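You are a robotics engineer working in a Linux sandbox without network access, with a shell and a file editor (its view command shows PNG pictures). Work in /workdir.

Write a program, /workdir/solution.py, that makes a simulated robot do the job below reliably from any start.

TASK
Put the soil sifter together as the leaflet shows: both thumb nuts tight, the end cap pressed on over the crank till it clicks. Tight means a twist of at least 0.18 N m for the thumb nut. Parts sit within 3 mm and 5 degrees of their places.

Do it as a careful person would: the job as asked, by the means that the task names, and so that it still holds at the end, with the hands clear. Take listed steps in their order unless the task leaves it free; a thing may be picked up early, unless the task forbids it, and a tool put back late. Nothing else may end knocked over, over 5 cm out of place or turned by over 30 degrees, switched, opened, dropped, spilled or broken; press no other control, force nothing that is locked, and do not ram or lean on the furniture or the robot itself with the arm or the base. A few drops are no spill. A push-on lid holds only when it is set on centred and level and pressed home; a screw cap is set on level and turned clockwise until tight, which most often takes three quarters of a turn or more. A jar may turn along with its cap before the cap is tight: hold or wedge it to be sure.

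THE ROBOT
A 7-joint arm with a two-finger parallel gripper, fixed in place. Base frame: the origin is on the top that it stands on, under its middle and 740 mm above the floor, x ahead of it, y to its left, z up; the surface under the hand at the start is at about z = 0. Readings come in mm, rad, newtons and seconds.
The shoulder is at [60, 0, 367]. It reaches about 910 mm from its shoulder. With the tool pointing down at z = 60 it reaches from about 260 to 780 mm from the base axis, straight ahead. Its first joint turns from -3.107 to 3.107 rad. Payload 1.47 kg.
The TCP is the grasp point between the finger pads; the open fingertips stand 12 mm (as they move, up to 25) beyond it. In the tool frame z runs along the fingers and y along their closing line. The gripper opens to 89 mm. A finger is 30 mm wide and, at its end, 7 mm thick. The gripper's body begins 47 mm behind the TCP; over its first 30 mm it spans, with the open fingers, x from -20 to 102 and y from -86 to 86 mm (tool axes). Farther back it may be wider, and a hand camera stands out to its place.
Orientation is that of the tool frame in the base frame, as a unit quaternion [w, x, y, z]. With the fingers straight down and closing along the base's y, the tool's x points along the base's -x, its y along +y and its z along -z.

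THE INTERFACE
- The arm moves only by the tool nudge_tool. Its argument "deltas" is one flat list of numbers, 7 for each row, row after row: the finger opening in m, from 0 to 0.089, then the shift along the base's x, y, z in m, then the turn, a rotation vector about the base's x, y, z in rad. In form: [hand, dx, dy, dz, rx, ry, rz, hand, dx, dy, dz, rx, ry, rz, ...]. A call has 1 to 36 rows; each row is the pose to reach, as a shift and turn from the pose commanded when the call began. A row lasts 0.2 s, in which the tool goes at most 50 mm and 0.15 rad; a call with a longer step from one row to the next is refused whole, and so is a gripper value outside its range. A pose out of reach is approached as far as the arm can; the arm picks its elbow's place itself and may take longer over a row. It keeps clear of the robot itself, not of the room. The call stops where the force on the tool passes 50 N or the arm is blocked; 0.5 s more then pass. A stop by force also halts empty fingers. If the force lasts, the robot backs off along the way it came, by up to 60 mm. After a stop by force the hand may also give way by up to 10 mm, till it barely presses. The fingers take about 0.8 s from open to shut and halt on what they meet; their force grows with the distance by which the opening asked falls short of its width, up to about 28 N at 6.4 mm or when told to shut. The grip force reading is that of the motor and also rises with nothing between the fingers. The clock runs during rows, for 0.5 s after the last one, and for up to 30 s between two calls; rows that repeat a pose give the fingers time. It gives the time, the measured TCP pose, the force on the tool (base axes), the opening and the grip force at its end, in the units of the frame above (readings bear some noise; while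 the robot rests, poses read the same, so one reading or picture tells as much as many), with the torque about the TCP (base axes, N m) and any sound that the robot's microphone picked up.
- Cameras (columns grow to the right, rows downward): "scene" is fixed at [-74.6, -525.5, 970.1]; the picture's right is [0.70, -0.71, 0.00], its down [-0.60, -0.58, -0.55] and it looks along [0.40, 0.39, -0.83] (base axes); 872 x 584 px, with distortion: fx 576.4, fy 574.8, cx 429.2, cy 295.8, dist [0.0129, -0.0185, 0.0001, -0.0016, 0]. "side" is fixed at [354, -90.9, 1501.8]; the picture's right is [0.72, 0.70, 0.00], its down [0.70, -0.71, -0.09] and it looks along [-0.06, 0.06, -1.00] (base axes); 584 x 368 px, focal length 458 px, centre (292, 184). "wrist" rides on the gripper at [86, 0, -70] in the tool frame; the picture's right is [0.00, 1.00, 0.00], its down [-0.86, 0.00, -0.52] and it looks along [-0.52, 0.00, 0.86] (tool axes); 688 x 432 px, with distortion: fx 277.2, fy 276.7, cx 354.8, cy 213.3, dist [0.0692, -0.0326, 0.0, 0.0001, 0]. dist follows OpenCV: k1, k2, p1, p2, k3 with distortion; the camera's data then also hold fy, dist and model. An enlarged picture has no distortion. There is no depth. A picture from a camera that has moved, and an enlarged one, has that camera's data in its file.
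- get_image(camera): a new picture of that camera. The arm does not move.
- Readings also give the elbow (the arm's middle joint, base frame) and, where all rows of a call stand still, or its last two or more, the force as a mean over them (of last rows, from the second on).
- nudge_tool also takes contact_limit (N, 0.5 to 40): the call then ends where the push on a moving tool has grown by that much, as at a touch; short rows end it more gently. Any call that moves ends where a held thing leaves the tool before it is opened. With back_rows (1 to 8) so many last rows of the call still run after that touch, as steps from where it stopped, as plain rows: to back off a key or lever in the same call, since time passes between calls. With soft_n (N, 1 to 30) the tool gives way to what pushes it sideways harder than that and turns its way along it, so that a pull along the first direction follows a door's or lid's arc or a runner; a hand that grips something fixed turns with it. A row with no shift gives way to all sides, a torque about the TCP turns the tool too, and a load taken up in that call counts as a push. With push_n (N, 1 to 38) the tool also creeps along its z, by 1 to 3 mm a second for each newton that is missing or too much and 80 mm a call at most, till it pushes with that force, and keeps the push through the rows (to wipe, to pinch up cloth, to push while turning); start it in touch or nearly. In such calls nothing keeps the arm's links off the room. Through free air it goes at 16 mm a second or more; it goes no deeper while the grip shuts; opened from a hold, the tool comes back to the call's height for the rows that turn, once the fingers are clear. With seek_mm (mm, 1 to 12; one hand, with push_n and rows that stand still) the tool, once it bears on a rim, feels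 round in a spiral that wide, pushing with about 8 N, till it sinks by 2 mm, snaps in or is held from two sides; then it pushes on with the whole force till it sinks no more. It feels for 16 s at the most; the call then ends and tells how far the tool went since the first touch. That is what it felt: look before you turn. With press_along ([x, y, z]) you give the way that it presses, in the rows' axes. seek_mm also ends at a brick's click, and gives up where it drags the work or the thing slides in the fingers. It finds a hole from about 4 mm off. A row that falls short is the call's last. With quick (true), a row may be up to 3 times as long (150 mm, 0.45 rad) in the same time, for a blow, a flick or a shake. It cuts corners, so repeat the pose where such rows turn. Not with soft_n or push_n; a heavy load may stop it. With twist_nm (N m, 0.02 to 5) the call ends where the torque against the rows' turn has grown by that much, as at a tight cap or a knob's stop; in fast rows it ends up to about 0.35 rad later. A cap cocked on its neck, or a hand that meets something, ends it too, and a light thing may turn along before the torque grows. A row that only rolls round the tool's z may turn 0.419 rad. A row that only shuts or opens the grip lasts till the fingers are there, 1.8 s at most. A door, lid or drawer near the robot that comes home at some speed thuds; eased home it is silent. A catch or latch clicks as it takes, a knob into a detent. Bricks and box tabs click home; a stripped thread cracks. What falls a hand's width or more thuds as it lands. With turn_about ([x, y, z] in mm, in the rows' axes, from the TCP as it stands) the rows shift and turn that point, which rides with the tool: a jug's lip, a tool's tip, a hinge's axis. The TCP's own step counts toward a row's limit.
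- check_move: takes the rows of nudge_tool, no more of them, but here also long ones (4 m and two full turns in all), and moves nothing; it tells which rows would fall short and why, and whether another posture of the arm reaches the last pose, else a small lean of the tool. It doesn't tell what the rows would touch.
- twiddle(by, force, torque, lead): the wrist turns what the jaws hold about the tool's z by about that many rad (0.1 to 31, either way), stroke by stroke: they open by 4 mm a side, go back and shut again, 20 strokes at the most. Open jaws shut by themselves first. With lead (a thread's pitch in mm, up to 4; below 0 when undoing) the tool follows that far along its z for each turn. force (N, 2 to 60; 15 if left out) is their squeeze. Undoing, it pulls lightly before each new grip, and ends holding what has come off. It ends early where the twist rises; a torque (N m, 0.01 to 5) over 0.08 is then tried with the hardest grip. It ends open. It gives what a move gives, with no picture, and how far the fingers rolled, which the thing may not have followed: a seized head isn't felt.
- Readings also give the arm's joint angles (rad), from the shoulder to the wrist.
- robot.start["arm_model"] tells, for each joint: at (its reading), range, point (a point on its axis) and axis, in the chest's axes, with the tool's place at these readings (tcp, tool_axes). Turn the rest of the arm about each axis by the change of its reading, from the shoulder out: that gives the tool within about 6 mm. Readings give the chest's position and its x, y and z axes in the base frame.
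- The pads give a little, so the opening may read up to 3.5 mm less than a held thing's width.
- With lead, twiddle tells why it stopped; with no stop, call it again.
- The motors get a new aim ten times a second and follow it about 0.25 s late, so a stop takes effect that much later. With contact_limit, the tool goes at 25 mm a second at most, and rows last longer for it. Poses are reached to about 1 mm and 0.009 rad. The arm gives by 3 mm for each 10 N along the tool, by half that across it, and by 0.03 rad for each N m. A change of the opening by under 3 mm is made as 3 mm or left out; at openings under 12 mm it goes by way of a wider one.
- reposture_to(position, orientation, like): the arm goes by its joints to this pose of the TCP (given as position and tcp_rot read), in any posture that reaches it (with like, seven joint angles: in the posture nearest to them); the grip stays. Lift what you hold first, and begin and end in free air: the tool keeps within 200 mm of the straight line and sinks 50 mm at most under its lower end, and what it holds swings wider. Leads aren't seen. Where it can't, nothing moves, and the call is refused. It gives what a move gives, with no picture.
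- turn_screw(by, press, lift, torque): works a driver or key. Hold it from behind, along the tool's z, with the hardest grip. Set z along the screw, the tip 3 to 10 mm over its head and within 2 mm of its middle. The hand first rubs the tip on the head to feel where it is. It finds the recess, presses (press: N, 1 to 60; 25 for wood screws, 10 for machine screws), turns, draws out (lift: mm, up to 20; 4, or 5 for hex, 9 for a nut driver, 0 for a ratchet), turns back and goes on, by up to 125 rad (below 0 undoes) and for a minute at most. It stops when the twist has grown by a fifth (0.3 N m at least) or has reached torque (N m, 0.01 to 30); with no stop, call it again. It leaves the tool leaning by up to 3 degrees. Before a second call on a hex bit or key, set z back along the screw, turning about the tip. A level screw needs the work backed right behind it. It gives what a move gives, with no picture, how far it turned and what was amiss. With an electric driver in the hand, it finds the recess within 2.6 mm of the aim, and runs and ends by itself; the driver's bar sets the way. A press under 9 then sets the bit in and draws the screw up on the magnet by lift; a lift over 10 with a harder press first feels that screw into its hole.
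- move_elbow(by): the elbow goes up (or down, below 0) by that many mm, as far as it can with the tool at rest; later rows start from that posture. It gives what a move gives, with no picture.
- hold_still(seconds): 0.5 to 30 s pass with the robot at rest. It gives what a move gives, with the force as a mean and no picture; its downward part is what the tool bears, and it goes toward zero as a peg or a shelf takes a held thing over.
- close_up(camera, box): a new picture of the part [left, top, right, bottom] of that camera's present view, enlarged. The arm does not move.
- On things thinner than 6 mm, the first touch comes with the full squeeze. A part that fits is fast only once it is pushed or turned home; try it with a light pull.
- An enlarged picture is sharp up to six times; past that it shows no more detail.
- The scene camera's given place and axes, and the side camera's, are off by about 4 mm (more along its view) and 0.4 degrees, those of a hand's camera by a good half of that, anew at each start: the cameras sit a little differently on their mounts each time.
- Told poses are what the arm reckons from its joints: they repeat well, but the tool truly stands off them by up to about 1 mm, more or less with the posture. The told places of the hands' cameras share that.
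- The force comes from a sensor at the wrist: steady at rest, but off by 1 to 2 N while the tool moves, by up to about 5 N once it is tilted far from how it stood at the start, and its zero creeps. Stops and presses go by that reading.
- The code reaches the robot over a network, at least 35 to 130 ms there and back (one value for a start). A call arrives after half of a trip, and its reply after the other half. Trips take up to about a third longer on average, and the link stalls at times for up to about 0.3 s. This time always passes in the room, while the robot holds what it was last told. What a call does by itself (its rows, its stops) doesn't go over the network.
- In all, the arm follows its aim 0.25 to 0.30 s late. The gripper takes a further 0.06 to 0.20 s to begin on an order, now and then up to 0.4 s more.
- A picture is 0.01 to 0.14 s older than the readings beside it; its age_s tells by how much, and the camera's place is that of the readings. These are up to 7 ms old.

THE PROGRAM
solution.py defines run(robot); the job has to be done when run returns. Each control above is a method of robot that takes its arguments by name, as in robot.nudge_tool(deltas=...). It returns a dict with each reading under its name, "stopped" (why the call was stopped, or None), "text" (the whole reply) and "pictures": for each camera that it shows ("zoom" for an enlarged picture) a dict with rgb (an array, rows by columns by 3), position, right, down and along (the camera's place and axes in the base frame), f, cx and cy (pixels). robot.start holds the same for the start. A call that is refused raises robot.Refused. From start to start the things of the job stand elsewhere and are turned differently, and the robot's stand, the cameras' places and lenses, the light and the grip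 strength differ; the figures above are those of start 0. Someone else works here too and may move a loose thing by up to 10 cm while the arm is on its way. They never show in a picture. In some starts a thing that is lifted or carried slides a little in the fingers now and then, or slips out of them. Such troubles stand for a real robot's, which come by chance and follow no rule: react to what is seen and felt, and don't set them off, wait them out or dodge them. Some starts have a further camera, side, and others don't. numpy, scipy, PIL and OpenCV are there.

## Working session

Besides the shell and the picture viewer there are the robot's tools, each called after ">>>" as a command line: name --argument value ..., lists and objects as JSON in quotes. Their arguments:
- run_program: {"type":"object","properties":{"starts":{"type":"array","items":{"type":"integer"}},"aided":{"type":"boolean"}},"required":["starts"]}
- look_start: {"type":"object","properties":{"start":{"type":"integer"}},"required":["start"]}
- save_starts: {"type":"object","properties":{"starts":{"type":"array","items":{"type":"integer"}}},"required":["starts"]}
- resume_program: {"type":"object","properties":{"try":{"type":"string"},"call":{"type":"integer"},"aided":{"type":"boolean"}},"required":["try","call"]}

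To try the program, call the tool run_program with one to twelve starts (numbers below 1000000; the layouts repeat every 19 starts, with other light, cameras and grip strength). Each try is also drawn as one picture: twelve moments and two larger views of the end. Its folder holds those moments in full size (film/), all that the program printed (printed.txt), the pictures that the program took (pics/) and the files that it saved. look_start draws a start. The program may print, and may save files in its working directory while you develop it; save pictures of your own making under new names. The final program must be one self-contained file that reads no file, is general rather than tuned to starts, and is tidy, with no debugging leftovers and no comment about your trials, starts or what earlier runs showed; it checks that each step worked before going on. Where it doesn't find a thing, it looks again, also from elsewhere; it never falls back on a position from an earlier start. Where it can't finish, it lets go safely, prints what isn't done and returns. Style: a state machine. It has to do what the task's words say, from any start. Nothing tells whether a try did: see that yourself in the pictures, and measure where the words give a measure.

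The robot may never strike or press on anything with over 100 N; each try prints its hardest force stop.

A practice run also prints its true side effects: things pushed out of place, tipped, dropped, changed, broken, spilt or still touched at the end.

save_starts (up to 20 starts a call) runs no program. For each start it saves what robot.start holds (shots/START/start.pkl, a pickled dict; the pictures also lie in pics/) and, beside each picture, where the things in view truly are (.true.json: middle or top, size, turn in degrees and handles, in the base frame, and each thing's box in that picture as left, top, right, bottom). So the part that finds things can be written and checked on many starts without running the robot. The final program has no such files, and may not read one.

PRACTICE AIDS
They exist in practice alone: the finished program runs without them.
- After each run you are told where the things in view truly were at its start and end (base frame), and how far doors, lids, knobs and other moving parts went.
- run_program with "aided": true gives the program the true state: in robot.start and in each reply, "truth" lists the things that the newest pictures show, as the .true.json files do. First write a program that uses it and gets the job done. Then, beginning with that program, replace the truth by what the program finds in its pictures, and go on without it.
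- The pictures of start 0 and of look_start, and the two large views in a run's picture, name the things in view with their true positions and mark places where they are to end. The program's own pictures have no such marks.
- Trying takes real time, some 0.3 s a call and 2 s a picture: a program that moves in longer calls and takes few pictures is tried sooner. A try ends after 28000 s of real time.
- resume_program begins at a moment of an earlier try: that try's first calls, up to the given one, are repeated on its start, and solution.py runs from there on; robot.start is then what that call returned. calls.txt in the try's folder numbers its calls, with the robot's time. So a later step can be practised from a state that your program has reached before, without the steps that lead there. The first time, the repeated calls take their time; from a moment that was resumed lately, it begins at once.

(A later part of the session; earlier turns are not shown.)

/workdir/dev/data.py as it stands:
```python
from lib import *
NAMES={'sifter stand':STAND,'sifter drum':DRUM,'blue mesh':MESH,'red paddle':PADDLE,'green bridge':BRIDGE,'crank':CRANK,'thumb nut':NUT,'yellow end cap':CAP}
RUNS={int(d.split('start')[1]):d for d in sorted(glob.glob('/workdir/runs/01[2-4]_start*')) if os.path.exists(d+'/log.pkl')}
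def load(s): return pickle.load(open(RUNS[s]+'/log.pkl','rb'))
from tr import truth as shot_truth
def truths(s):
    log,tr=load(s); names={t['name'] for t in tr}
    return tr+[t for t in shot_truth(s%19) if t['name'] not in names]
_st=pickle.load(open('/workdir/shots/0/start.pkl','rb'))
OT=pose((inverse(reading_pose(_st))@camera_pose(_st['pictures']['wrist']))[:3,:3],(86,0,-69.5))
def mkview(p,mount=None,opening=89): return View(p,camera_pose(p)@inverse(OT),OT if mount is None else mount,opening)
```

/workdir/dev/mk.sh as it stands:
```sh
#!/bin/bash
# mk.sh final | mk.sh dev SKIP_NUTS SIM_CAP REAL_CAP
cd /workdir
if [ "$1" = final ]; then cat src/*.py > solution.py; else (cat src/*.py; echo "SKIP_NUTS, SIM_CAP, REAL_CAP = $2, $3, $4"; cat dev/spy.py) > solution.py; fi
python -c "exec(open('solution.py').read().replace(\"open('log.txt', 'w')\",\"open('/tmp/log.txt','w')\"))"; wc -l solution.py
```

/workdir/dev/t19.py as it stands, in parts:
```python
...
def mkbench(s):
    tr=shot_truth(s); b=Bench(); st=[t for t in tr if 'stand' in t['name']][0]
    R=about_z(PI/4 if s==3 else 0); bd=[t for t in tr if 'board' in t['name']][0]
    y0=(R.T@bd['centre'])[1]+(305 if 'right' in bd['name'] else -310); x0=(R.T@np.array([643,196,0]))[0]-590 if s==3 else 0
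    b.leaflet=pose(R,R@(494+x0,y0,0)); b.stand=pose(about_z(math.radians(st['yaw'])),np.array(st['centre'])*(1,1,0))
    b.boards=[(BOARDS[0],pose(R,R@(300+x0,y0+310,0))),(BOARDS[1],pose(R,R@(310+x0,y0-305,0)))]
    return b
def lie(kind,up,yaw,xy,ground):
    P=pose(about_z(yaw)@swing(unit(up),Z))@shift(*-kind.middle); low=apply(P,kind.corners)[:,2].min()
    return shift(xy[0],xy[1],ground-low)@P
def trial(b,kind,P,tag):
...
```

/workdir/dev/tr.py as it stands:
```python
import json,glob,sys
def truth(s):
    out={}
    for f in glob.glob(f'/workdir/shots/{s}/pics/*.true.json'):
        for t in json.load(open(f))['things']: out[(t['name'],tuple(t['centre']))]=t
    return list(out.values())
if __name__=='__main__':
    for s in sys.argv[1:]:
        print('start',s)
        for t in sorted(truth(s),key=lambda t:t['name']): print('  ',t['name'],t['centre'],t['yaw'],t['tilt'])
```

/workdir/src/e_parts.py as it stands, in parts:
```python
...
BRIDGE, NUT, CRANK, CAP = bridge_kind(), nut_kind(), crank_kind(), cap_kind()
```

```bash
cd /workdir; cat src/d_arm.py src/e_parts.py
```

```text
# ---------------------------------------------------------------- the robot's own shape

SHOULDER = np.array([60.0, 0.0, 367.0])
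UPPER_ARM = np.array([52.5, 0.0, 293.0])
FOREARM = np.array([-77.5, 0.0, 342.5])
WRIST_TO_TCP = np.array([-76.0, 0.0, 246.8])
FLANGE = np.diag([-1.0, -1.0, 1.0])
JOINT_LOW = np.array([-3.054, -2.024, -3.054, -0.052, -3.054, -1.658, -3.054])
JOINT_HIGH = np.array([3.054, 2.059, 3.054, 3.159, 3.054, 3.106, 3.054])
PEDESTAL = [box((-142, 142), (-134, 218), (62, 100)), tube(0, 110, (0, 62)), tube(0, 36, (100, 1300), -106, 171)]
COLUMN = [tube(0, 64, (100, 300), 60), tube(0, 92, (270, 430), 60)]
TABLE = box((-3000, 3000), (-3000, 3000), (-500, 0))
FULL_OPENING = 89.0
PAD_HALF = 15.5


def fingertip(opening):
    """How far the fingertips stand beyond the TCP."""
    return math.sqrt(55 ** 2 - ((opening - 18) / 2) ** 2) - 30.6


def lattice(xs, ys, zs, radius=0.0):
    return [(x, y, z, radius) for x in xs for y in ys for z in zs]


@functools.lru_cache(64)
def finger_balls(opening):
    tip, balls = fingertip(opening), []
    for side in (-1, 1):
        inner = side * opening / 2
        balls += lattice(np.linspace(-PAD_HALF, PAD_HALF, 8), (inner, inner + 7.5 * side), tip - np.linspace(0, 41, 10))
        balls += lattice((-5, 0, 5), (inner + 10 * side,), tip - np.arange(13, 42, 5), 4.5)
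        balls += lattice((-7, 7), (inner + 7 * side,), (tip - 50,), 11)
    return np.array(balls)


@functools.lru_cache(64)
def palm_balls(opening):
    tip, balls = fingertip(opening), []
    knuckle = np.array([66 + 0.36 * (opening - 30), tip - 71 - 0.17 * (opening - 30)])
    for side in (-1, 1):
        for far in (np.array([opening / 2 + 12, tip - 46]), np.array([45, -88])):
            balls += [(0, side * y, z, 10) for y, z in np.linspace(knuckle - (7, 0), far, 4)]
    balls += lattice((-3, 16), np.linspace(-36, 36, 5), (-64,), 17)
    balls += lattice((3,), (-22, 0, 22), (-88, -112, -136), 38) + lattice((0,), (-10, 0), (-168,), 46)
    balls += lattice((-45,), (-8, 8), (-93, -111), 17)
    balls += [(93, 0, -84, 22), (72, 0, -102, 9), (60, 0, -111, 9), (48, 0, -120, 9)]
    return np.array(balls)


def hand_balls(opening):
    return np.vstack([finger_balls(opening), palm_balls(opening)])


def link_frames(q):
    upper = about_z(q[..., 0]) @ about_y(q[..., 1]) @ about_z(q[..., 2])
    fore = upper @ about_y(q[..., 3])
    wrist = fore @ about_z(q[..., 4]) @ about_y(q[..., 5])
    elbow_at = SHOULDER + upper @ UPPER_ARM
    return upper, fore, wrist, elbow_at, elbow_at + fore @ FOREARM


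def tool_pose(q):
    _, _, wrist, _, wrist_at = link_frames(q)
    return pose(wrist @ about_z(q[6]) @ FLANGE, wrist_at + wrist @ WRIST_TO_TCP)


def link_balls(q):
    """Balls round the elbow, the forearm and the wrist, for one posture or many."""
    upper, fore, wrist, elbow_at, wrist_at = link_frames(q)
    spots = [(elbow_at - 110 * upper[..., 2], 75), (elbow_at, 85), (elbow_at + fore @ (-77.5, 0, 90), 60),
             (elbow_at + fore @ (-77.5, 0, 170), 58), (elbow_at + fore @ (-77.5, 0, 255), 62), (wrist_at, 66),
             (wrist_at + wrist @ (-76, 0, 0), 56), (wrist_at + wrist @ (-76, 0, 50), 44)]
    return np.stack([np.concatenate([at, np.full(at.shape[:-1] + (1,), size)], -1) for at, size in spots], -2)


def postures(tool, margin=0.08):
    """All postures that reach a tool pose, sampled over the last joint."""
    q7 = np.linspace(JOINT_LOW[6], JOINT_HIGH[6], 120)
    wrist = tool[:3, :3] @ FLANGE @ about_z(-q7)
    span = tool[:3, 3] - wrist @ WRIST_TO_TCP - SHOULDER
    bend = ((span ** 2).sum(1) - UPPER_ARM @ UPPER_ARM - FOREARM @ FOREARM) / (2 * norm(UPPER_ARM) * norm(FOREARM))
    q4 = np.arccos(np.clip(bend, -1, 1)) + angle_between(UPPER_ARM, FOREARM)
    in_fore = about_y(-q4) @ UPPER_ARM + FOREARM
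    in_wrist = np.einsum("nji,nj->ni", wrist, span)
    sine = -in_wrist[:, 1] / in_fore[:, 0]
    real = (np.abs(bend) < 0.985) & (np.abs(sine) < 1)
    q7, q4, wrist, in_fore, in_wrist, sine = (a[real] for a in (q7, q4, wrist, in_fore, in_wrist, sine))
    found = []
    for q5 in (np.arcsin(sine), wrap(PI - np.arcsin(sine))):
        q6 = wrap(np.arctan2(in_fore[:, 0] * np.cos(q5), in_fore[:, 2]) - np.arctan2(in_wrist[:, 0], in_wrist[:, 2]))
        upper = wrist @ about_y(-q6) @ about_z(-q5) @ about_y(-q4)
        for sign in (1, -1):
            q1 = np.arctan2(sign * upper[:, 1, 2], sign * upper[:, 0, 2])
            q3 = np.arctan2(sign * upper[:, 2, 1], -sign * upper[:, 2, 0])
            found.append(np.stack([q1, sign * np.arccos(np.clip(upper[:, 2, 2], -1, 1)), q3, q4, q5, q6, q7], 1))
    found = np.concatenate(found)
    return found[joint_room(found) > margin]


def joint_room(q):
    return np.minimum(q - JOINT_LOW, JOINT_HIGH - q).min(-1)


def awkwardness(q):
    """Low for an elbow that stands high, with untwisted links and joints far from their ends."""
    room = np.minimum(q - JOINT_LOW, JOINT_HIGH - q)
    ends = (np.maximum(0, np.array([0.5, 0.5, 0.5, 0.25, 0.5, 0.4, 0.8]) - room) ** 2).sum(-1)
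    twist = q[..., 2] ** 2 + q[..., 4] ** 2 + 16 * np.minimum(0, q[..., 1] + 0.6) ** 2
    return (660 - link_frames(q)[3][..., 2]) / 120 + 0.25 * twist + 10 * ends


def follow(q, goal):
    """The postures along a straight tool path from q, or None where a joint would meet its end."""
    begin, q, trail = tool_pose(q), np.array(q, float), []
    distance, angle = gap(begin, goal)
    for share in np.linspace(0, 1, 2 + int(max(distance / 30, angle / 0.2)))[1:]:
        aim = blend(begin, goal, share)
        for _ in range(10):
            upper, fore, wrist, elbow_at, wrist_at = link_frames(q)
            tcp = wrist_at + wrist @ WRIST_TO_TCP
            error = np.r_[(aim[:3, 3] - tcp) / 300, turn_vector(aim[:3, :3] @ (wrist @ about_z(q[6]) @ FLANGE).T)]
            if norm(error) < 2e-3:
                break
            axes = np.array([Z, about_z(q[0])[:, 1], upper[:, 2], upper[:, 1], fore[:, 2], wrist[:, 1], wrist[:, 2]])
            levers = tcp - np.array([SHOULDER, SHOULDER, SHOULDER, elbow_at, wrist_at, wrist_at, tcp])
            jacobian = np.vstack([np.cross(axes, levers).T / 300, axes.T])
            step = jacobian.T @ np.linalg.solve(jacobian @ jacobian.T + 1e-4 * np.eye(6), error)
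            q = q + step * min(1.0, 0.3 / np.abs(step).max())
        if norm(error) > 1e-2 or joint_room(q) < 0.03:
            return None
        trail.append(q)
    return np.array(trail)


def course(begin, goal, rise, bulge, laps):
    """Tool poses that lead up from begin, round the robot's column and down to goal."""
    def polar(tool):
        outward = tool[:3, 3] - SHOULDER
        return heading(outward), norm(outward[:2]), pose(about_z(-heading(outward)) @ tool[:3, :3])

    (from_angle, from_radius, from_rot), (to_angle, to_radius, to_rot) = polar(begin), polar(goal)
    heights = [begin[2, 3], goal[2, 3]] if rise is None else [max(begin[2, 3], goal[2, 3]) + rise] * 2
    swell = bulge * (330 - (from_radius + to_radius) / 2)
    twist = norm(turn_vector(to_rot[:3, :3] @ from_rot[:3, :3].T) + 2 * PI * laps * Z)
    length = abs(to_angle - from_angle) * 400 + abs(to_radius - from_radius) + 2 * abs(swell) + np.ptp(heights)
    over = []
    for share in np.linspace(0, 1, 5 + int(max(length / 45, twist / 0.25))):
        angle = from_angle + share * (to_angle - from_angle)
        radius = from_radius + share * (to_radius - from_radius) + swell * math.sin(PI * share)
        at = SHOULDER * (1, 1, 0) + radius * direction(angle) + np.interp(share, (0, 1), heights) * Z
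        over.append(pose(about_z(angle + 2 * PI * laps * share) @ blend(from_rot, to_rot, share)[:3, :3], at))

    def straight(a, b):
        return [blend(a, b, share) for share in np.linspace(0, 1, 2 + int(gap(a, b)[0] / 35))[1:]]

    return straight(begin, over[0]) + over[1:] + straight(over[-1], goal)


class Planner:
    """Finds postures and joint paths that keep the arm, the hand and its load off given solids."""

    def __init__(self, solids, opening=FULL_OPENING, load=None):
        self.solids, self.loaded = solids + PEDESTAL + COLUMN, load is not None
        self.balls = np.vstack([hand_balls(opening), load]) if self.loaded else hand_balls(opening)

    def hand_gap(self, tool):
        return float(clearance(carry(tool, self.balls), self.solids))

    def link_gap(self, q):
        return clearance(link_balls(q), self.solids)

    def choices(self, tool):
        """The clear postures at a tool pose, and what each costs."""
        found = postures(tool)
        if not len(found):
            return found, np.zeros(0)
        room = self.link_gap(found)
        cost = awkwardness(found) + np.maximum(0, 40 - room) / 25
        good = (room > 6) & (cost < 12)
        return found[good], cost[good]

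    def best(self, found, cost, visits):
        """The cheapest of some postures from which straight moves lead through the poses in visits."""
        tried = []
        for index in np.argsort(cost):
            if len(tried) > 5 or not np.isfinite(cost[index]):
                break
            if all(np.abs(found[index] - other).max() > 0.3 for other in tried):
                if self.reaches(found[index], visits):
                    return index
                tried.append(found[index])
        return None

    def reaches(self, q, visits):
        for tool in visits:
            trail = follow(q, tool)
            if trail is None or self.link_gap(trail).min() < 2:
                return False
            q = trail[-1]
        return True

    def effort(self, tool, visits=()):
        """How awkward the best posture at a tool pose is; infinite where there is none."""
        found, cost = self.choices(tool)
        index = self.best(found, cost, visits)
        return math.inf if index is None else float(cost[index])

    def clear(self, tools, ends):
        """Whether the hand keeps its distance; near a tight end of the way it may be as tight."""
        for tool in sorted(tools, key=lambda tool: tool[2, 3]):
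            need = min([20.0] + [room - 1.5 + 0.1 * gap(tool, end)[0] for end, room in ends])
            if self.hand_gap(tool) < need:
                return False
        return True

    def thread(self, q, tools, visits, ends):
        """The cheapest chain of postures through tool poses, and its cost; the wrist may flip over on the way."""
        layers, links, total = [q[None]], [], np.zeros(1)
        for tool in tools:
            found, cost = self.choices(tool)
            steps = np.abs(found[:, None] - layers[-1])
            flip = (found[:, 5, None] * layers[-1][:, 5] < 0) & (steps[..., :4].max(-1) < 0.9) & (self.hand_gap(tool) > 45)
            toll = np.where(steps.max(-1) < 0.7, 0, np.where(flip, 1 + 2 * steps[..., 5], np.inf))
            ahead = total + toll + np.sqrt((steps ** 2).sum(-1))
            live = np.isfinite(ahead).any(1)
            if not live.any():
                return None, math.inf
            links.append(ahead[live].argmin(1))
            layers.append(found[live])
            total = ahead[live].min(1) + 0.04 * cost[live]
        weight = 1.5 if self.loaded else 5.0
        total = total + weight * (cost[live] - cost.min())
        index = self.best(layers[-1], total, visits)
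        if index is None:
            return None, math.inf
        chain, price = [layers[-1][index]], total[index]
        for layer, link in zip(layers[-2::-1], links[::-1]):
            index = link[index]
            pieces = np.linspace(chain[-1], layer[index], 2 + int(np.abs(layer[index] - chain[-1]).max() / 0.7))
            if len(pieces) > 2 and not all(self.direct(a, b, ends) for a, b in zip(pieces, pieces[1:])):
                return None, math.inf
            chain += list(pieces[1:])
        return chain[::-1], price

    def direct(self, a, b, ends):
        """Whether one move of the joints from a to b is clear and keeps near the straight line."""
        line = np.linspace(a, b, 3 + int(np.abs(b - a).max() / 0.07))
        tools = [tool_pose(q) for q in line]
        at = np.array([tool[:3, 3] for tool in tools])
        lean = np.array([math.acos(np.clip(-tool[2, 2], -1, 1)) for tool in tools])
        if (np.linalg.norm(at - np.linspace(at[0], at[-1], len(at)), axis=1).max() > 130
                or at[:, 2].min() < at[[0, -1], 2].min() - 30
                or lean.max() > lean[[0, -1]].max() + (0.2 if self.loaded else 0.6)):
            return False
        room = self.link_gap(line)
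        return room.min() >= min(10.0, room[[0, -1]].min() - 2) and self.clear(tools[1:-1], ends)

    def shortened(self, chain, ends):
        way, index = [], 0
        while index < len(chain) - 1:
            ahead = len(chain) - 1
            while ahead > index + 1 and not self.direct(chain[index], chain[ahead], ends):
                ahead -= 1 + (ahead - index) // 6
            way.append(chain[ahead])
            index = ahead
        return way

    def ways(self, q, goal, visits):
        """Yields clear ways to a tool pose, as lists of postures, the easiest first."""
        begin = tool_pose(q)
        ends = [(tool, self.hand_gap(tool)) for tool in (begin, goal)]
        found = []
        for toll, (rise, bulge) in enumerate(itertools.product((None, 0, 40, 90, 160, 250), (0, 1, 1.6))):
            for laps in (0, -1, 1):
                tools = course(begin, goal, rise, bulge, laps)
                if all(price > 0.25 * (len(tools) + toll) + 2 for price, _ in found) and self.clear(tools[:-1], ends):
                    chain, price = self.thread(q, tools, visits, ends)
                    if chain is not None:
                        found.append((price + 0.25 * toll, chain))
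            found.sort(key=lambda way: way[0])
            while found and (found[0][0] < 7 + toll or toll == 17):
                yield self.shortened(found.pop(0)[1], ends)


class Arm:
    """The robot's controls, in poses rather than rows."""

    def __init__(self, robot):
        self.robot = robot
        self.grip = min(FULL_OPENING, robot.start["opening"])
        self.offset = np.zeros(3)
        self.note(robot.start)

    def note(self, reading):
        self.tool, self.q = shift(*self.offset) @ reading_pose(reading), np.array(reading["joint angles"])
        self.opening, self.torque = reading["opening"], np.array(reading["wrist_torque"])
        self.force = np.array(reading.get("mean force", reading["ft_force"]))
        self.stopped, self.heard = reading["stopped"] or "", str(reading.get("heard", ""))
        self.fell_short = "out of reach" in reading["text"]
        if "left the tool" in self.stopped:
            raise Setback("the part slipped from the fingers")

    def agree(self, tool):
        """Takes over the place of the tool that a picture tells, which differs a little from the reading."""
        self.offset = self.offset + tool[:3, 3] - self.tool[:3, 3]
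        self.tool = pose(self.tool[:3, :3], tool[:3, 3])

    def rest(self, seconds=0.5):
        self.note(self.robot.hold_still(seconds=seconds))

    def rows(self, steps, **options):
        """Runs rows given as (shift, turn) from the commanded pose."""
        deltas = [float(v) for move, roll in steps for v in (self.grip / 1000, *np.asarray(move) / 1000, *roll)]
        self.note(self.robot.nudge_tool(deltas=deltas, **options))

    def nudge(self, move=(0, 0, 0), roll=(0, 0, 0), pace=20.0, rest=0, whirl=0.12, **options):
        """Shifts and turns the tool from its commanded pose, by pace mm and whirl rad a row at the most."""
        move, roll = np.asarray(move, float), np.asarray(roll, float)
        count = max(1, math.ceil(norm(move) / pace), math.ceil(norm(roll) / whirl))
        while True:
            now = min(count, 36 - rest)
            shares = [min(i, now) / count for i in range(1, now + rest + 1)]
            self.rows([(move * s, roll * s) for s in shares], **options)
            if now == count or self.stopped or self.fell_short:
                return
            move, roll, count = move * (1 - now / count), roll * (1 - now / count), count - now

    def go(self, goal, **options):
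        """A straight move to a pose."""
        self.nudge(goal[:3, 3] - self.tool[:3, 3], turn_vector(goal[:3, :3] @ self.tool[:3, :3].T), **options)

    def set_grip(self, opening):
        self.grip = float(np.clip(opening, 0, FULL_OPENING))
        self.nudge()

    def reposture(self, q):
        tool = tool_pose(q)
        x, y, z, w = Rotation.from_matrix(tool[:3, :3]).as_quat().tolist()
        self.note(self.robot.reposture_to(position=tool[:3, 3].tolist(), orientation=[w, x, y, z], like=q.tolist()))

    def travel(self, planner, goal, visits=()):
        """Goes through free air to a tool pose from which those in visits are in reach; false if there is no way."""
        for attempt in range(4):
            way = next(itertools.islice(planner.ways(self.q, goal, visits), attempt, None), None)
            if way is None:
                break
            try:
                for q in way:
                    self.reposture(q)
                    if self.stopped:
                        raise Setback("the arm was stopped on its way: " + self.stopped)
                return True
            except self.robot.Refused:
                continue
        return False


# ---------------------------------------------------------------- the sifter's parts

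STUD = 94.2
BOARD_TOP = 9.0
BLADE = np.array([(15.6, 0.0), (33.4, 3.1), (49.8, 11.9), (62.3, 26.1)])
AROUND = np.arange(24) * PI / 12


class Site:
    """Where the pads may take a part: its width, the heights of the faces, and the headings of the tool's x."""

    def __init__(self, width, heights, headings=AROUND, x=0.0):
        self.width, self.heights, self.headings, self.x = width, heights, np.asarray(headings), x


class Kind:
    """A part as the leaflet shows it, with its origin at the bottom of its axis.

    mark is the piece that shows its colour, folds its symmetry (0 if round), rests the directions that
    may point up when it lies about, and wobble the lean from which it rights itself when let go. The
    first site is the one to hold it by when it is put in.
    """

    def __init__(self, name, colour, shape, solids, folds, mark=None, rests=(Z,), sites=(), wobble=0.0):
        self.name, self.colour, self.shape, self.solids, self.folds = name, colour, shape, solids, folds
        self.mark, self.rests, self.sites, self.wobble = mark or shape, [unit(up) for up in rests], sites, wobble
        points = np.concatenate([shape.edges[:, 0] + share * (shape.edges[:, 1] - shape.edges[:, 0])
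                                 for share in np.linspace(0, 1, 12)])
        self.corners = points[ConvexHull(points).vertices]
        self.middle = (points.min(0) + points.max(0)) / 2
        self.radius = float(np.linalg.norm(self.corners - self.middle, axis=1).max())
        cells = np.unique(np.round(points / max(5.0, self.radius / 6)), axis=0, return_index=True)[1]
        self.balls = np.c_[points[cells], np.zeros(len(cells))]


def stand_kind():
    post = (block((STUD - 8.2, STUD + 8.6), (-11.5, 11.5), (7.4, 117))
            + lathe([(3.9, 117), (3.9, 135), (2.9, 136), (0, 136)], 20, STUD))
    shape = (block((-110, 110), (-80, 80), (0, 7.4)) + repeated(post, 2)
             + lathe([(79, 7.4), (79, 66.3), (75.5, 66.3), (75.5, 7.4), (70, 7.4)], 64))
    solids = [box((-110, 110), (-80, 80), (0, 8)), tube(75, 79, (0, 68))]
    for x in (-STUD, STUD):
        solids += [box((x - 8.5, x + 8.5), (-12, 12), (0, 118)), tube(0, 4, (118, 136), x)]
    return Kind("stand", "green", shape, solids, 2, block((-110, 110), (-80, 80), (0, 30)))


def drum_kind():
    shape = (lathe([(67.2, 13), (67.2, 0), (72, 0), (72, 10), (79, 10), (79, 13), (75.1, 13), (75.1, 52), (72.5, 52),
                    (72.5, 13), (67.2, 13), (67.2, 12)], 64)
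             + repeated(block((-3.75, 3.75), (11, 68), (7, 12.4)), 3)
             + lathe([(0, 7.3), (12.1, 7.3), (12.1, 13), (6, 13), (6, 45.5), (4.5, 47), (0, 47)]))
    solids = [tube(72, 75.5, (0, 52)), tube(0, 79, (7, 13)), tube(0, 6, (13, 47))]
    return Kind("drum", "steel", shape, solids, 3, lathe([(76.5, 52), (71.5, 52)], 64), sites=[Site(12, (17, 44))])


def mesh_kind():
    shape = (lathe([(64.9, 0), (71, 0), (71, 4.5), (64.9, 4.5), (64.9, 0)], 64)
             + lathe([(12.1, 2), (12.1, 20), (6.3, 20), (6.3, 5)]))
    solids = [tube(0, 71, (0, 4)), tube(0, 12, (0, 20))]
    return Kind("mesh", "blue", shape, solids, 0, sites=[Site(24, (7, 20))])


def paddle_kind():
    blade = sum((slab(a, b, 3, 0, 17.7) for a, b in zip(BLADE, BLADE[1:])), Shape())
    shape = (repeated(blade, 2) + block((-4.55, 4.55), (-4.55, 4.55), (59, 76))
             + lathe([(6.55, 21), (6.55, 14.4), (8, 12.9), (12.5, 12.9), (12.5, 37), (6.55, 37), (6.55, 57.8), (5.3, 59), (0, 59)])
             + lathe([(3.1, 76), (3.1, 85.5), (2.6, 86), (0, 86)], 20))
    solids = [tube(0, 12.5, (13, 37)), tube(0, 6.5, (37, 59)), box((-4.5, 4.5), (-4.5, 4.5), (59, 86))]
    for (a, b), side in itertools.product(zip(np.vstack([(10, 0), BLADE]), BLADE), (0, PI)):
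        solids.append(Box((norm(b - a), 3, 17.7), spin(side) @ pose(about_z(heading(b - a)), (*(a + b) / 2, 8.85))))
    sites = [Site(9, (60.5, 76), AROUND[::6]), Site(13, (39, 58), AROUND + 0.13), Site(25, (20, 37), AROUND + 0.13)]
    mark = repeated(blade, 2) + lathe([(0, 13), (12.5, 13), (12.5, 37), (0, 37)])
    return Kind("paddle", "red", shape, solids, 2, mark, (Z, direction(1.967)), sites)


def bridge_kind():
    bend = circle(6, 16)
    corners = [bend[np.arange(4 * i, 4 * i + 5) % 16] + np.multiply(signs, (104, 8))
               for i, signs in enumerate([(1, 1), (-1, 1), (-1, -1), (1, -1)])]
    shape = prism(np.vstack(corners), 0, 10)
    for x, radius in ((0, 6.95), (STUD, 4.4), (-STUD, 4.4)):
        shape = shape + mouth(circle(radius) + (x, 0), 10, 1)
    return Kind("bridge", "green", shape, [box((-110, 110), (-14, 14), (0, 10))], 2,
                sites=[Site(28, (-2, 10), (0, PI))])


def crank_kind():
    hole = oblong((-4.8, 4.8), (-4.8, 4.8))
    knob = lathe([(0, 14.6), (6.8, 14.6), (10.5, 19.5), (10.5, 43.6), (7, 47.9), (0, 47.9)], 32, 57.2)
    shape = (block((-10.7, 10.7), (-10.7, 10.7), (0, 17)) + mouth(hole, 17, 1) + mouth(hole, 0, -1)
             + block((10.7, 65.8), (-6.6, 6.6), (8.1, 14.5)) + knob)
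    solids = [box((-11, 11), (-11, 11), (0, 17)), box((11, 66), (-6.3, 6.3), (7.7, 15.4)), tube(0, 10.5, (15, 48), 57.2)]
    sites = [Site(22, (2.5, 17), (PI, 0)), Site(21, (20, 44), x=57.2)]
    return Kind("crank", "brown", shape, solids, 1, knob, ((-0.14, 0, 1), Y, -Y, (0.55, 0, -1)), sites, 0.16)


def nut_kind():
    angles = np.radians([30 * rib + offset for rib in range(12) for offset in (-10, -5, 5, 10)])
    rays = np.c_[np.cos(angles), np.sin(angles)]
    ribs = rays * np.tile([13.6, 14.6, 14.6, 13.6], 12)[:, None]
    shape = loft([at_height(outline, z) for outline, z in [
        (4.3 * rays, 3), (4.3 * rays, 0.6), (4.8 * rays, 0), (8 * rays, 0), (8 * rays, 4), (ribs, 4), (ribs, 16),
        (4.15 * rays, 16), (4.15 * rays, 13)]])
    solids = [tube(0, 14.5, (4, 16)), tube(0, 8, (0, 4))]
    rests = (Z, (0.5, 0, 1), (1, 0, 0.9), X, (0.5, 0, -1), -Z)
    return Kind("thumb nut", "black", shape, solids, 12, None, rests, [Site(29, (3, 16))], 0.36)


def cap_kind():
    shape = lathe([(3.9, 8), (3.9, 0.9), (5, 0), (10, 0), (10, 13), (7, 16), (0, 16)])
    rests = (Z, (0.6, 0, 1), X, (0.6, 0, -1), -Z)
    return Kind("end cap", "yellow", shape, [tube(0, 10, (0, 16))], 0, None, rests, [Site(20, (3, 13))], 0.36)


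def board_kind(fitted):
    """A parts board; one of the two is fitted with a peg, a block and two bars for the bridge."""
    solids = [box((-160, 160), (-150, 150), (0, BOARD_TOP))]
    if fitted:
        solids += [tube(0, 6, (0, 38), 86, 66), box((70, 100), (-106, -84), (0, 18))]
        solids += [box((-146, -96), (y - 6, y + 6), (0, 21)) for y in (-60, 60)]
    return Kind("board", "wood", block((-160, 160), (-150, 150), (0, BOARD_TOP)), solids, 4)


def leaflet_kind():
    """The leaflet on its easel, with the origin at the middle of its foot and x pointing behind it."""
    lean = pose(about_y(0.52))
    face = block((0, 2), (-210, 210), (2, 304)).moved(lean)
    solids = [box((-2, 120), (-214, 214), (-20, 310)).moved(lean), box((0, 200), (-214, 214), (0, 10))]
    return Kind("leaflet", "white", face, solids, 1)


BOARDS, LEAFLET = (board_kind(False), board_kind(True)), leaflet_kind()
STAND, DRUM, MESH, PADDLE = stand_kind(), drum_kind(), mesh_kind(), paddle_kind()
BRIDGE, NUT, CRANK, CAP = bridge_kind(), nut_kind(), crank_kind(), cap_kind()
```

```bash
cd /workdir; cat src/f_eye.py src/g_find.py; cat dev/spy.py; cat dev/t19.py
```

```text
# ---------------------------------------------------------------- the hand camera

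DOWN = np.diag([1.0, -1.0, -1.0])
CAMERA_ON_TOOL = (86.0, 0.0, -69.5)
GLANCES = ((-0.7, 0.0), (-0.45, 0.0), (-0.7, -0.35), (0.0, 0.4), (0.55, 0.8), (0.75, 1.0))


class Eye:
    """Aims the hand camera and takes enlarged pictures with it."""

    def __init__(self, robot, arm):
        self.robot, self.arm = robot, arm
        self.lens = robot.start["pictures"]["wrist"]
        self.on_tool = self.mount = pose(arm.tool[:3, :3].T @ camera_pose(self.lens)[:3, :3], CAMERA_ON_TOOL)

    def shoot(self, point=None, radius=0.0):
        """A picture of a ball of the room, or of the whole view."""
        self.arm.rest()
        size = np.array(self.lens["rgb"].shape[1::-1], float)
        middle, half = size / 2, size / 2
        if point is not None:
            local = apply(inverse(self.arm.tool @ self.on_tool), point)
            flat, (k1, k2) = local[:2] / local[2], self.lens["dist"][:2]
            half = size / 2 * np.clip(2 * radius * self.lens["f"] * (1 + flat @ flat) / local[2] / size[1], 1 / 6, 1)
            pixel = self.lens["f"] * flat * (1 + k1 * (flat @ flat) + k2 * (flat @ flat) ** 2) + (self.lens["cx"], self.lens["cy"])
            middle = np.clip(pixel, half, size - half)
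        picture = self.robot.close_up(camera="wrist", box=np.r_[middle - half, middle + half].tolist())["pictures"]["zoom"]
        tool = camera_pose(picture) @ inverse(self.on_tool)
        self.arm.agree(tool)
        return View(picture, tool, self.mount, self.arm.opening)

    def station(self, point, distance, side, slant, pitch):
        """The tool pose whose camera, on the given side of the hand, sees a point at a slant from the vertical."""
        rot = about_z(side) @ about_y(-pitch) @ DOWN
        sight = math.sin(slant) * direction(side) - math.cos(slant) * Z
        return pose(rot, point - distance * sight - rot @ self.on_tool[:3, 3])

    def vantages(self, planner, point, distance, earlier, screens):
        """Yields tool poses with a free sight of a point, from other directions than the earlier views."""
        outward, ranked = heading(point - SHOULDER), []
        for side, (slant, pitch), stretch in itertools.product(outward + AROUND[::2] + 0.2, GLANCES, (1, 1.35)):
            tool = self.station(point, distance * stretch, side, slant, pitch)
            camera = (tool @ self.on_tool)[:3, 3]
            apart = min([angle_between(camera - point, view.camera[:3, 3] - point) for view in earlier], default=PI)
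            way, twist = gap(tool, self.arm.tool)
            cost = way / 400 + twist / 2 + abs(pitch) + 3 * (stretch - 1) + 8 * max(0.0, 0.85 - apart)
            ranked.append((cost + max(0.0, abs(wrap(side - outward)) - 1.8), tool, camera))
        found = []
        for cost, tool, camera in sorted(ranked, key=lambda entry: entry[0]):
            while found and found[0][0] < cost + 0.6:
                yield found.pop(0)[1]
            if planner.hand_gap(tool) > 22:
                sight = np.c_[np.linspace(point, camera, 24)[2:], np.zeros(22)]
                effort = planner.effort(tool) + max(0.0, 12 - float(clearance(sight, screens + PEDESTAL + COLUMN))) / 3
                if effort < math.inf:
                    found = sorted(found + [(cost + effort, tool)], key=lambda entry: entry[0])
        yield from (tool for _, tool in found)

    def visit(self, planner, point, radius, earlier=(), screens=()):
        """Goes to look at a ball of the room from a new direction."""
        for tool in itertools.islice(self.vantages(planner, point, 165 + radius, earlier, list(screens)), 4):
            if self.arm.travel(planner, tool):
                return self.shoot(point, radius)
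        raise Setback("found no place to look from")


# ---------------------------------------------------------------- finding things

def tints(rgb, blur):
    """Per pixel: the logarithms of red to green, of blue to green, and of the brightness."""
    logs = np.log(cv2.GaussianBlur(rgb.astype(np.float32), (0, 0), blur) + 6)
    return np.stack([logs[..., 0] - logs[..., 1], logs[..., 2] - logs[..., 1], logs.mean(-1)], -1)


def colour_cast(views):
    """The tint of grey things in this light."""
    samples = np.concatenate([tints(view.rgb, 1.0)[::4, ::4].reshape(-1, 3) for view in views])
    samples, cast = samples[samples[:, 2] > np.percentile(samples[:, 2], 35), :2], np.zeros(2)
    for radius in (0.3, 0.2, 0.12, 0.08):
        cast = np.median(samples[np.linalg.norm(samples - cast, axis=1) < radius], 0)
    return np.r_[cast, 0].astype(np.float32)


def ramp(value, zero, one):
    return np.clip((value - zero) / (one - zero), 0, 1)


def grown(mask, cells):
    return cv2.dilate(mask, cv2.getStructuringElement(cv2.MORPH_ELLIPSE, (2 * round(cells) + 1,) * 2))


def likeness(colour, tint, cell):
    """How much each cell of a chart looks like a colour, from 0 to 1."""
    red, blue, light = np.moveaxis(tint, -1, 0)
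    if colour == "green":
        return ramp(red, -0.05, -0.12) * ramp(blue, 0.15, 0.05)
    if colour == "blue":
        return ramp(blue, 0.12, 0.3)
    if colour == "red":
        return ramp(red + 0.45 * blue, 0.25, 0.45)
    if colour == "yellow":
        return ramp(blue + red, -0.25, -0.45) * ramp(red, 0.0, 0.1)
    if colour == "wood":
        return ramp(red, 0.05, 0.11) * ramp(blue, -0.08, -0.17) * ramp(blue, -0.6, -0.45)
    if colour == "brown":
        near_red = grown(likeness("red", tint, cell), 5 / cell)
        return ramp(red + 0.45 * blue, 0.07, 0.115) * ramp(red, 0.17, 0.23) * ramp(blue, -0.1, -0.2) * (1 - near_red)
    grey = ramp(np.hypot(red, 0.7 * blue), 0.18, 0.09)
    if colour == "steel":
        slope = np.hypot(*np.gradient(light)) / cell
        return grey * slope / (slope + 0.02)
    square = np.ones((round(50 / cell),) * 2, np.uint8)
    return grey * ramp(cv2.morphologyEx(light, cv2.MORPH_CLOSE, square) - light, 0.15, 0.5)


class Chart:
    """What some views show of a colour, laid onto a square of a level plane."""

    def __init__(self, views, cast, colour, middle, half, screen):
        self.cell = float(np.clip(half / 150, 1.0, 2.5))
        ticks = np.arange(-half, half, self.cell)
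        self.points = middle + ticks[:, None, None] * Y + ticks[None, :, None] * X
        self.sum, self.count = np.zeros((2, len(ticks), len(ticks)), np.float32)
        for view in views:
            pixels = view.project(self.points).astype(np.float32)
            free = (~view.silhouette(view.fingers + screen)).astype(np.float32)
            seen = cv2.remap(free, pixels, None, cv2.INTER_NEAREST) * (view.local(self.points)[..., 2] > 20)
            if seen.any():
                tint = tints(view.rgb, max(0.6, 0.4 * self.cell / view.grain(self.points[seen > 0].mean(0)))) - cast
                tint = cv2.remap(tint, pixels, None, cv2.INTER_LINEAR, borderMode=cv2.BORDER_REPLICATE)
                self.sum += seen * likeness(colour, tint, self.cell)
                self.count += seen

    def contrast(self, mark):
        """For each cell: how much more of the colour lies under a mark set there than round it."""
        half = int((np.abs(mark.faces[..., :2]).max() + 14) / self.cell)
        inside = np.zeros((2 * half + 1,) * 2, np.uint8)
        for corners in ((mark.faces[..., :2] / self.cell + half) * 8).astype(np.int32):
            cv2.fillConvexPoly(inside, corners, 1, cv2.LINE_8, 3)

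        def mean(mask):
            weights = mask.astype(np.float32) / mask.sum()
            total, count = (cv2.filter2D(a, -1, weights, borderType=cv2.BORDER_CONSTANT) for a in (self.sum, self.count))
            return total / (count + 0.3)

        return mean(inside) - mean(grown(inside, 12 / self.cell) - grown(inside, 4 / self.cell))


def attitudes(kind, up):
    """The distinct ways in which a kind may be turned while the given direction of it points up."""
    span = 2 * PI / (kind.folds or 24) if abs(up[2]) > 0.999 else 2 * PI
    step = PI / 18 if kind.radius > 100 else PI / 12 if kind.radius > 30 else PI / 6
    return [pose(about_z(angle) @ swing(up, Z)) for angle in np.arange(0, span - 1e-6, step)]


def guesses(kind, views, cast, middle, half, screen, allowed, grounds):
    """For each attitude of a kind: how much its colour stands out at best, and its pose there."""
    found = []
    spot = (kind.mark.faces.min((0, 1)) + kind.mark.faces.max((0, 1))) / 2
    for up in kind.rests:
        height = spot @ up - (kind.corners @ up).min()
        charts = [Chart(views, cast, kind.colour, np.r_[middle[:2], ground + height], half, screen) for ground in grounds]
        open_cells = allowed(charts[0].points)
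        for turned in attitudes(kind, up):
            turned = turned @ shift(*-spot)
            contrast = np.where(open_cells, [chart.contrast(kind.mark.moved(turned)) for chart in charts], -1)
            level, *cell = np.unravel_index(contrast.argmax(), contrast.shape)
            found.append((float(contrast.max()), shift(*charts[level].points[tuple(cell)]) @ turned))
    return sorted(found, key=lambda guess: -guess[0])


def locate(kind, views, tries, others=None):
    """Fits a kind from several first guesses; gives the best pose and the share of its edges that agree."""
    def best(places, reaches, most, count):
        fits = [fit(kind.shape, place, views, reaches, (12, 12, 12, 0.25, 0.25, 0.5), others, most) for place in places]
        return sorted(fits, key=lambda result: -result[1])[:count]

    reach = min(9.0, 3 + kind.radius / 8)
    rough = [place for place, _ in best(tries, (reach, reach / 2), 120, 8)]
    if kind.folds > 3:
        rough += [place @ spin(PI / kind.folds) for place in rough]
    place, score = best(rough, (reach / 2, 2, 1.2), 350, 1)[0]
    for _ in range(3):
        shaken = [shift(*(sign * reach / 2 * axis)) @ place for axis in (X, Y, Z) for sign in (-1, 1)]
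        shaken += [place @ spin(sign * 2 / kind.radius) for sign in (-1, 1)]
        other, better = best(shaken, (reach / 2, 2, 1.2), 350, 1)[0]
        if better < score + 0.02:
            break
        place, score = other, better
    return place, score


# ======== development only
def _install():
    import pickle, time, traceback, sys
    np.set_printoptions(precision=2, suppress=True, linewidth=200)
    G = globals(); T0 = time.time()
    NAMES = {'sifter stand': STAND, 'sifter drum': DRUM, 'blue mesh': MESH, 'red paddle': PADDLE, 'green bridge': BRIDGE, 'crank': CRANK, 'thumb nut': NUT, 'yellow end cap': CAP}
    MIDS = {STAND: (0, 0, 68), DRUM: (0, 0, 26), MESH: (0, 0, 10), PADDLE: (0, 0, 43), BRIDGE: (0, 0, 5), CRANK: (28, 0, 24), NUT: (0, 0, 8), CAP: (0, 0, 8)}
    S = dict(t=0, truth=[], n=0, depth=0, pics=0, job=None, calls=0)
    out = open('log.txt', 'w')
    def say(*a):
        print(f"[{S['t']:6.1f} #{S['calls']}]", *a, file=out, flush=True)
    G['say'] = say
    class Spy:
        def __init__(s, r): s.r = r; s.start = r.start; s.Refused = r.Refused
        def __getattr__(s, k):
            def f(**a):
                if S['t'] > SIM_CAP or time.time() - T0 > REAL_CAP: raise RuntimeError('dev cap')
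                try: r = getattr(s.r, k)(**a)
                except s.Refused as e:
                    say('   REFUSED', k, str(e)[:200]); raise
                S['t'] = r.get('t', S['t']); S['calls'] += 1
                if k == 'close_up': S['truth'] = r.get('truth', []); S['pics'] += 1
                if k == 'nudge_tool' and (r['stopped'] or r.get('heard') or S.get('verbose')):
                    say('     nudge', np.array(a['deltas'][-6:-3]) * 1000, np.array(a['deltas'][-3:]), 'pos', r['position'], 'F', r['ft_force'], 'Tz', r['wrist_torque'][2], 'open', r['opening'], (r['stopped'] or '')[:40], r.get('heard', ''))
                elif r.get('stopped') or r.get('heard'): say('     ', k, r['position'], r['stopped'], r.get('heard', ''))
                if k == 'nudge_tool' and 'out of reach' in r['text']: say('     SHORT', r['text'][:200])
                return r
            return f
    def kind_of(shape):
        return next((k for k in MIDS if k.shape is shape), None)
    def versus(kind, P):
        c = apply(P, MIDS[kind]); ts = [t for t in S['truth'] if NAMES.get(t['name']) is kind]
        txt = f"at {c.round(1)} yaw {math.degrees(heading(P[:3,0])):.1f} tilt {math.degrees(tilt(P)):.1f}"
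        if ts:
            t = min(ts, key=lambda t: norm(c - t['centre'])); txt += f" | err {(c - t['centre']).round(1)} true yaw {t['yaw']} tilt {t['tilt']}"
        return txt
    def draw(tag, views, shapes, others=None):
        for v in views:
            im = v.rgb[:, :, ::-1].copy()
            for sh in shapes:
                for u, w in v.project(v.outline(sh, others or Shape(), 500)[0]): cv2.circle(im, (int(u * 16), int(w * 16)), 12, (255, 0, 255), -1, cv2.LINE_AA, 4)
            S['n'] += 1; cv2.putText(im, f"{S['n']} {tag}", (4, 16), 0, 0.55, (0, 255, 255), 1, cv2.LINE_AA)
            cv2.imwrite(f"v{S['n']:03d}.jpg", im, [1, 85])
        return S['n']
    def wrap_fn(owner, name, after):
        f = G[name] if owner is None else getattr(owner, name)
        def g(*a, **k):
            t0 = time.process_time(); S['depth'] += 1
            try: r = f(*a, **k)
            finally: S['depth'] -= 1
            after(r, time.process_time() - t0, *a, **k); return r
        G.__setitem__(name, g) if owner is None else setattr(owner, name, g)
    def a_locate(r, dt, kind, views, tries, others=None):
        n = draw(f'{kind.name} {r[1]:.2f}', views if len(views) < 4 else [], [kind.shape.moved(r[0])], others)
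        say(f'  locate {kind.name} v{n} score {r[1]:.2f} {dt:.1f}s', versus(kind, r[0]))
    def a_fit(r, dt, shape, place, views, *a, **k):
        S['last'] = r; S.setdefault('fits', []).append(r)
        kind = kind_of(shape)
        if S['depth'] == 0 and kind is not None:
            n = draw(f'{kind.name} {r[1]:.2f}', views, [shape.moved(r[0])], a[2] if len(a) > 2 else None)
            say(f'  fit {kind.name} v{n} score {r[1]:.2f} moved {(r[0][:3,3]-place[:3,3]).round(1)}', versus(kind, r[0]))
    wrap_fn(None, 'fit', a_fit); wrap_fn(None, 'locate', a_locate)
    wrap_fn(None, 'guesses', lambda r, dt, kind, views, cast, middle, half, *a: say(f'  guess {kind.name} half {half:.0f} contrast {r[0][0]:.2f} at {apply(r[0][1], kind.middle).round(0)} {dt:.1f}s'))
    f0 = Job.regard_load
    def regard(self, view):
        before = self.grasp.tool.copy(); S['depth'] += 1; S['fits'] = []
        try: return f0(self, view)
        finally:
            S['depth'] -= 1; P = view.tool @ inverse(self.grasp.tool); d = inverse(self.grasp.tool) @ before
            sc = max(r[1] for r in S['fits']); n = draw(f'held {sc:.2f}', [view], [self.part.kind.shape.moved(P)])
            say(f"  held v{n} score {S['fits'][0][1]:.2f}/{sc:.2f} slid {apply(d, (0,0,16)).round(1) - (0,0,16)} {np.degrees(turn_vector(d[:3,:3])).round(1)}", versus(self.part.kind, P))
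    Job.regard_load = regard
    f1 = Job.final_twist
    def twist(self, zero):
        S['verbose'] = True; say('  final twist, zero', zero); r = f1(self, zero); S['verbose'] = False; say('  ->', r); return r
    Job.final_twist = twist
    if SKIP_NUTS:
        def quick_nut(self):
            self.part.seat = shift(z=7) @ self.part.seat; return self.release
        Job.tighten = quick_nut
    f2 = Job.feel_down
    def feel(self, aim, beyond):
        try: return f2(self, aim, beyond)
        finally: say('  felt down: off', (self.held()[:3, 3] - aim[:3, 3]).round(1))
    Job.feel_down = feel
    f3 = Holds.grasps
    def grasps(self):
        t0 = time.process_time()
        for g, slide in f3(self):
            T = self.part.place @ g.tool
            say(f'  grasp direct {g.direct} w {g.width} open {g.opening} lean {math.degrees(angle_between(T[:3,2],-Z)):.0f} cam {T[:3,0].round(2)} at {T[:3,3].round(0)} slide {slide} {time.process_time()-t0:.1f}s')
            yield g, slide
    Holds.grasps = grasps
    f4 = Arm.travel
    def travel(self, planner, goal, visits=()):
        t0 = time.process_time(); r = f4(self, planner, goal, visits)
        if not r or time.process_time() - t0 > 3: say(f'  travel {r} to {goal[:3,3].round(0)} {time.process_time()-t0:.1f}s')
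        return r
    Arm.travel = travel
    for name in 'survey take_stock find pick set_down insert tighten press release check recover give_up finish review press_again'.split():
        if hasattr(Job, name):
            def mk(f, name):
                def g(self):
                    say(name.upper(), self.part.kind.name if self.part else '', 'q', self.arm.q.round(1), f'real {time.time()-T0:.0f}'); S['job'] = self; S['verbose'] = name in ('press',)
                    try: r = f(self)
                    except Setback as e:
                        say('SETBACK', e); print(f"{S['t']:.0f} setback:", e); raise
                    if name == 'check': say('  sits', (self.part.sits[:3, 3] - self.part.seat[:3, 3]).round(1), f'tilt {math.degrees(tilt(self.part.sits)):.1f}')
                    return r
                return g
            setattr(Job, name, mk(getattr(Job, name), name))
    run0 = run
    def run1(robot):
        try: run0(Spy(robot))
        except Exception:
            traceback.print_exc(file=out); out.flush(); print(traceback.format_exc()[-600:])
    G['run'] = run1
_install()
from data import *
def mkbench(s):
    tr=shot_truth(s); b=Bench(); st=[t for t in tr if 'stand' in t['name']][0]
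    R=about_z(PI/4 if s==3 else 0); bd=[t for t in tr if 'board' in t['name']][0]
    y0=(R.T@bd['centre'])[1]+(305 if 'right' in bd['name'] else -310); x0=(R.T@np.array([643,196,0]))[0]-590 if s==3 else 0
    b.leaflet=pose(R,R@(494+x0,y0,0)); b.stand=pose(about_z(math.radians(st['yaw'])),np.array(st['centre'])*(1,1,0))
    b.boards=[(BOARDS[0],pose(R,R@(300+x0,y0+310,0))),(BOARDS[1],pose(R,R@(310+x0,y0-305,0)))]
    return b
def lie(kind,up,yaw,xy,ground):
    P=pose(about_z(yaw)@swing(unit(up),Z))@shift(*-kind.middle); low=apply(P,kind.corners)[:,2].min()
    return shift(xy[0],xy[1],ground-low)@P
def trial(b,kind,P,tag):
    for p in b.parts: p.place=p.sits=None
    part=[p for p in b.parts if p.kind is kind][0]
    for p in b.parts:
        if p is part: break
        p.sits=p.seat
    part.place=P; t0=time.time(); h=Holds(b,part); g=next(h.grasps(),None); t1=time.time()
    if g is None: print(tag,'NO GRASP',f'{t1-t0:.1f}s'); return
    g,slide=g; T=P@g.tool; txt=f'{tag}: {t1-t0:.1f}s direct {g.direct} w {g.width} open {g.opening} lean {math.degrees(angle_between(T[:3,2],-Z)):.0f} camz {T[2,0]:.2f} slide {slide}'
    if not g.direct:
        c,up=h.landing(g.tool[None],g.width); e=next(h.touchdowns(g,T),None)
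        if e is None: print(txt,'NO SPOT'); return
        D=h.touchdown(g,*e); Q=D@inverse(g.tool)
        txt+=f' | land cost {c[0]:.1f} part tilt {math.degrees(tilt(Q)):.0f} lean {math.degrees(angle_between(D[:3,2],-Z)):.0f} camz {D[2,0]:.2f} drop {apply(Q,kind.corners)[:,2].min()-9:.1f} at {e[0][:2]} {time.time()-t1:.1f}s'
    print(txt,flush=True)
if __name__=='__main__':
    b=mkbench(0)
    for yaw in (0.3,2.5):
        trial(b,PADDLE,lie(PADDLE,PADDLE.rests[1],yaw,(406,-353),9),'paddle lying')
        trial(b,NUT,lie(NUT,X,yaw,(282,-505),0),'nut side')
        trial(b,NUT,lie(NUT,-Z,yaw,(382,-505),0),'nut upside')
        trial(b,NUT,lie(NUT,(0.8,0,1),yaw,(382,-505),0),'nut leaning')
        trial(b,CAP,lie(CAP,X,yaw,(458,-496),0),'cap side')
        trial(b,CAP,lie(CAP,-Z,yaw,(492,-499),0),'cap upside')
        trial(b,CRANK,lie(CRANK,Y,yaw,(499,-511),0),'crank side')
        trial(b,CRANK,lie(CRANK,CRANK.rests[0],yaw,(330,-292),9),'crank up')
        trial(b,DRUM,lie(DRUM,Z,yaw,(210,174),9),'drum under plate')
    b=mkbench(3)
    trial(b,CRANK,lie(CRANK,CRANK.rests[0],math.radians(-151),(847,-243),0),'crank far')
    trial(b,NUT,lie(NUT,(0.8,0,1),1,(763,-71),0),'nut far')
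    trial(b,CAP,lie(CAP,Z,1,(707,-205),9),'cap far')
    b=mkbench(11)
    for yaw in (0.3,2.5,-1.5):
        trial(b,PADDLE,lie(PADDLE,PADDLE.rests[1],yaw,(301,-686),0),'paddle far lying')
        trial(b,CRANK,lie(CRANK,Y,yaw,(489,-622),0),'crank far side')
```

```bash
cd /workdir/dev; python tr.py 11; cat > t21.py <<'E'
from t19 import *
b=mkbench(11)
for k,p in b.boards: print(p[:3,3])
for yaw in (0.3,2.5,-1.5):
    trial(b,CRANK,lie(CRANK,Y,yaw,(530,-622),0),'crank far side')
E
python t21.py; cd ..; dev/mk.sh dev True 1100 1300
```

```text
start 11
   blue mesh [455.0, 161.0, 19.0] -174.0 0
   crank [489.0, -622.0, 16.0] 66.0 90
   green bridge [176.0, -523.0, 26.0] -87.0 0
   red paddle [301.0, -686.0, 13.0] 111.0 90
   right sifter parts board [296.0, -516.0, 19.0] -87.0 0
   sifter drum [228.0, 32.0, 35.0] -92.0 0
   sifter stand [361.0, -212.0, 68.0] -96.0 0
   thumb nut [453.0, -476.0, 17.0] 150.0 0
   thumb nut [286.0, -456.0, 17.0] 47.0 0
   yellow end cap [313.0, -547.0, 17.0] 177.0 0
[300.  99.   0.]
[ 310. -516.    0.]
crank far side: 0.5s direct False w 21 open 47.0 lean 30 camz 0.50 slide [0. 0. 0.] | land cost 6.4 part tilt 90 lean 30 camz 0.50 drop 0.0 at [360. 159.] 0.1s
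crank far side: 0.3s direct False w 21 open 47.0 lean 15 camz -0.00 slide [0. 0. 0.] | land cost 6.0 part tilt 90 lean 0 camz 0.00 drop 0.0 at [360. 159.] 0.0s
crank far side NO GRASP 0.0s
2084 solution.py
```

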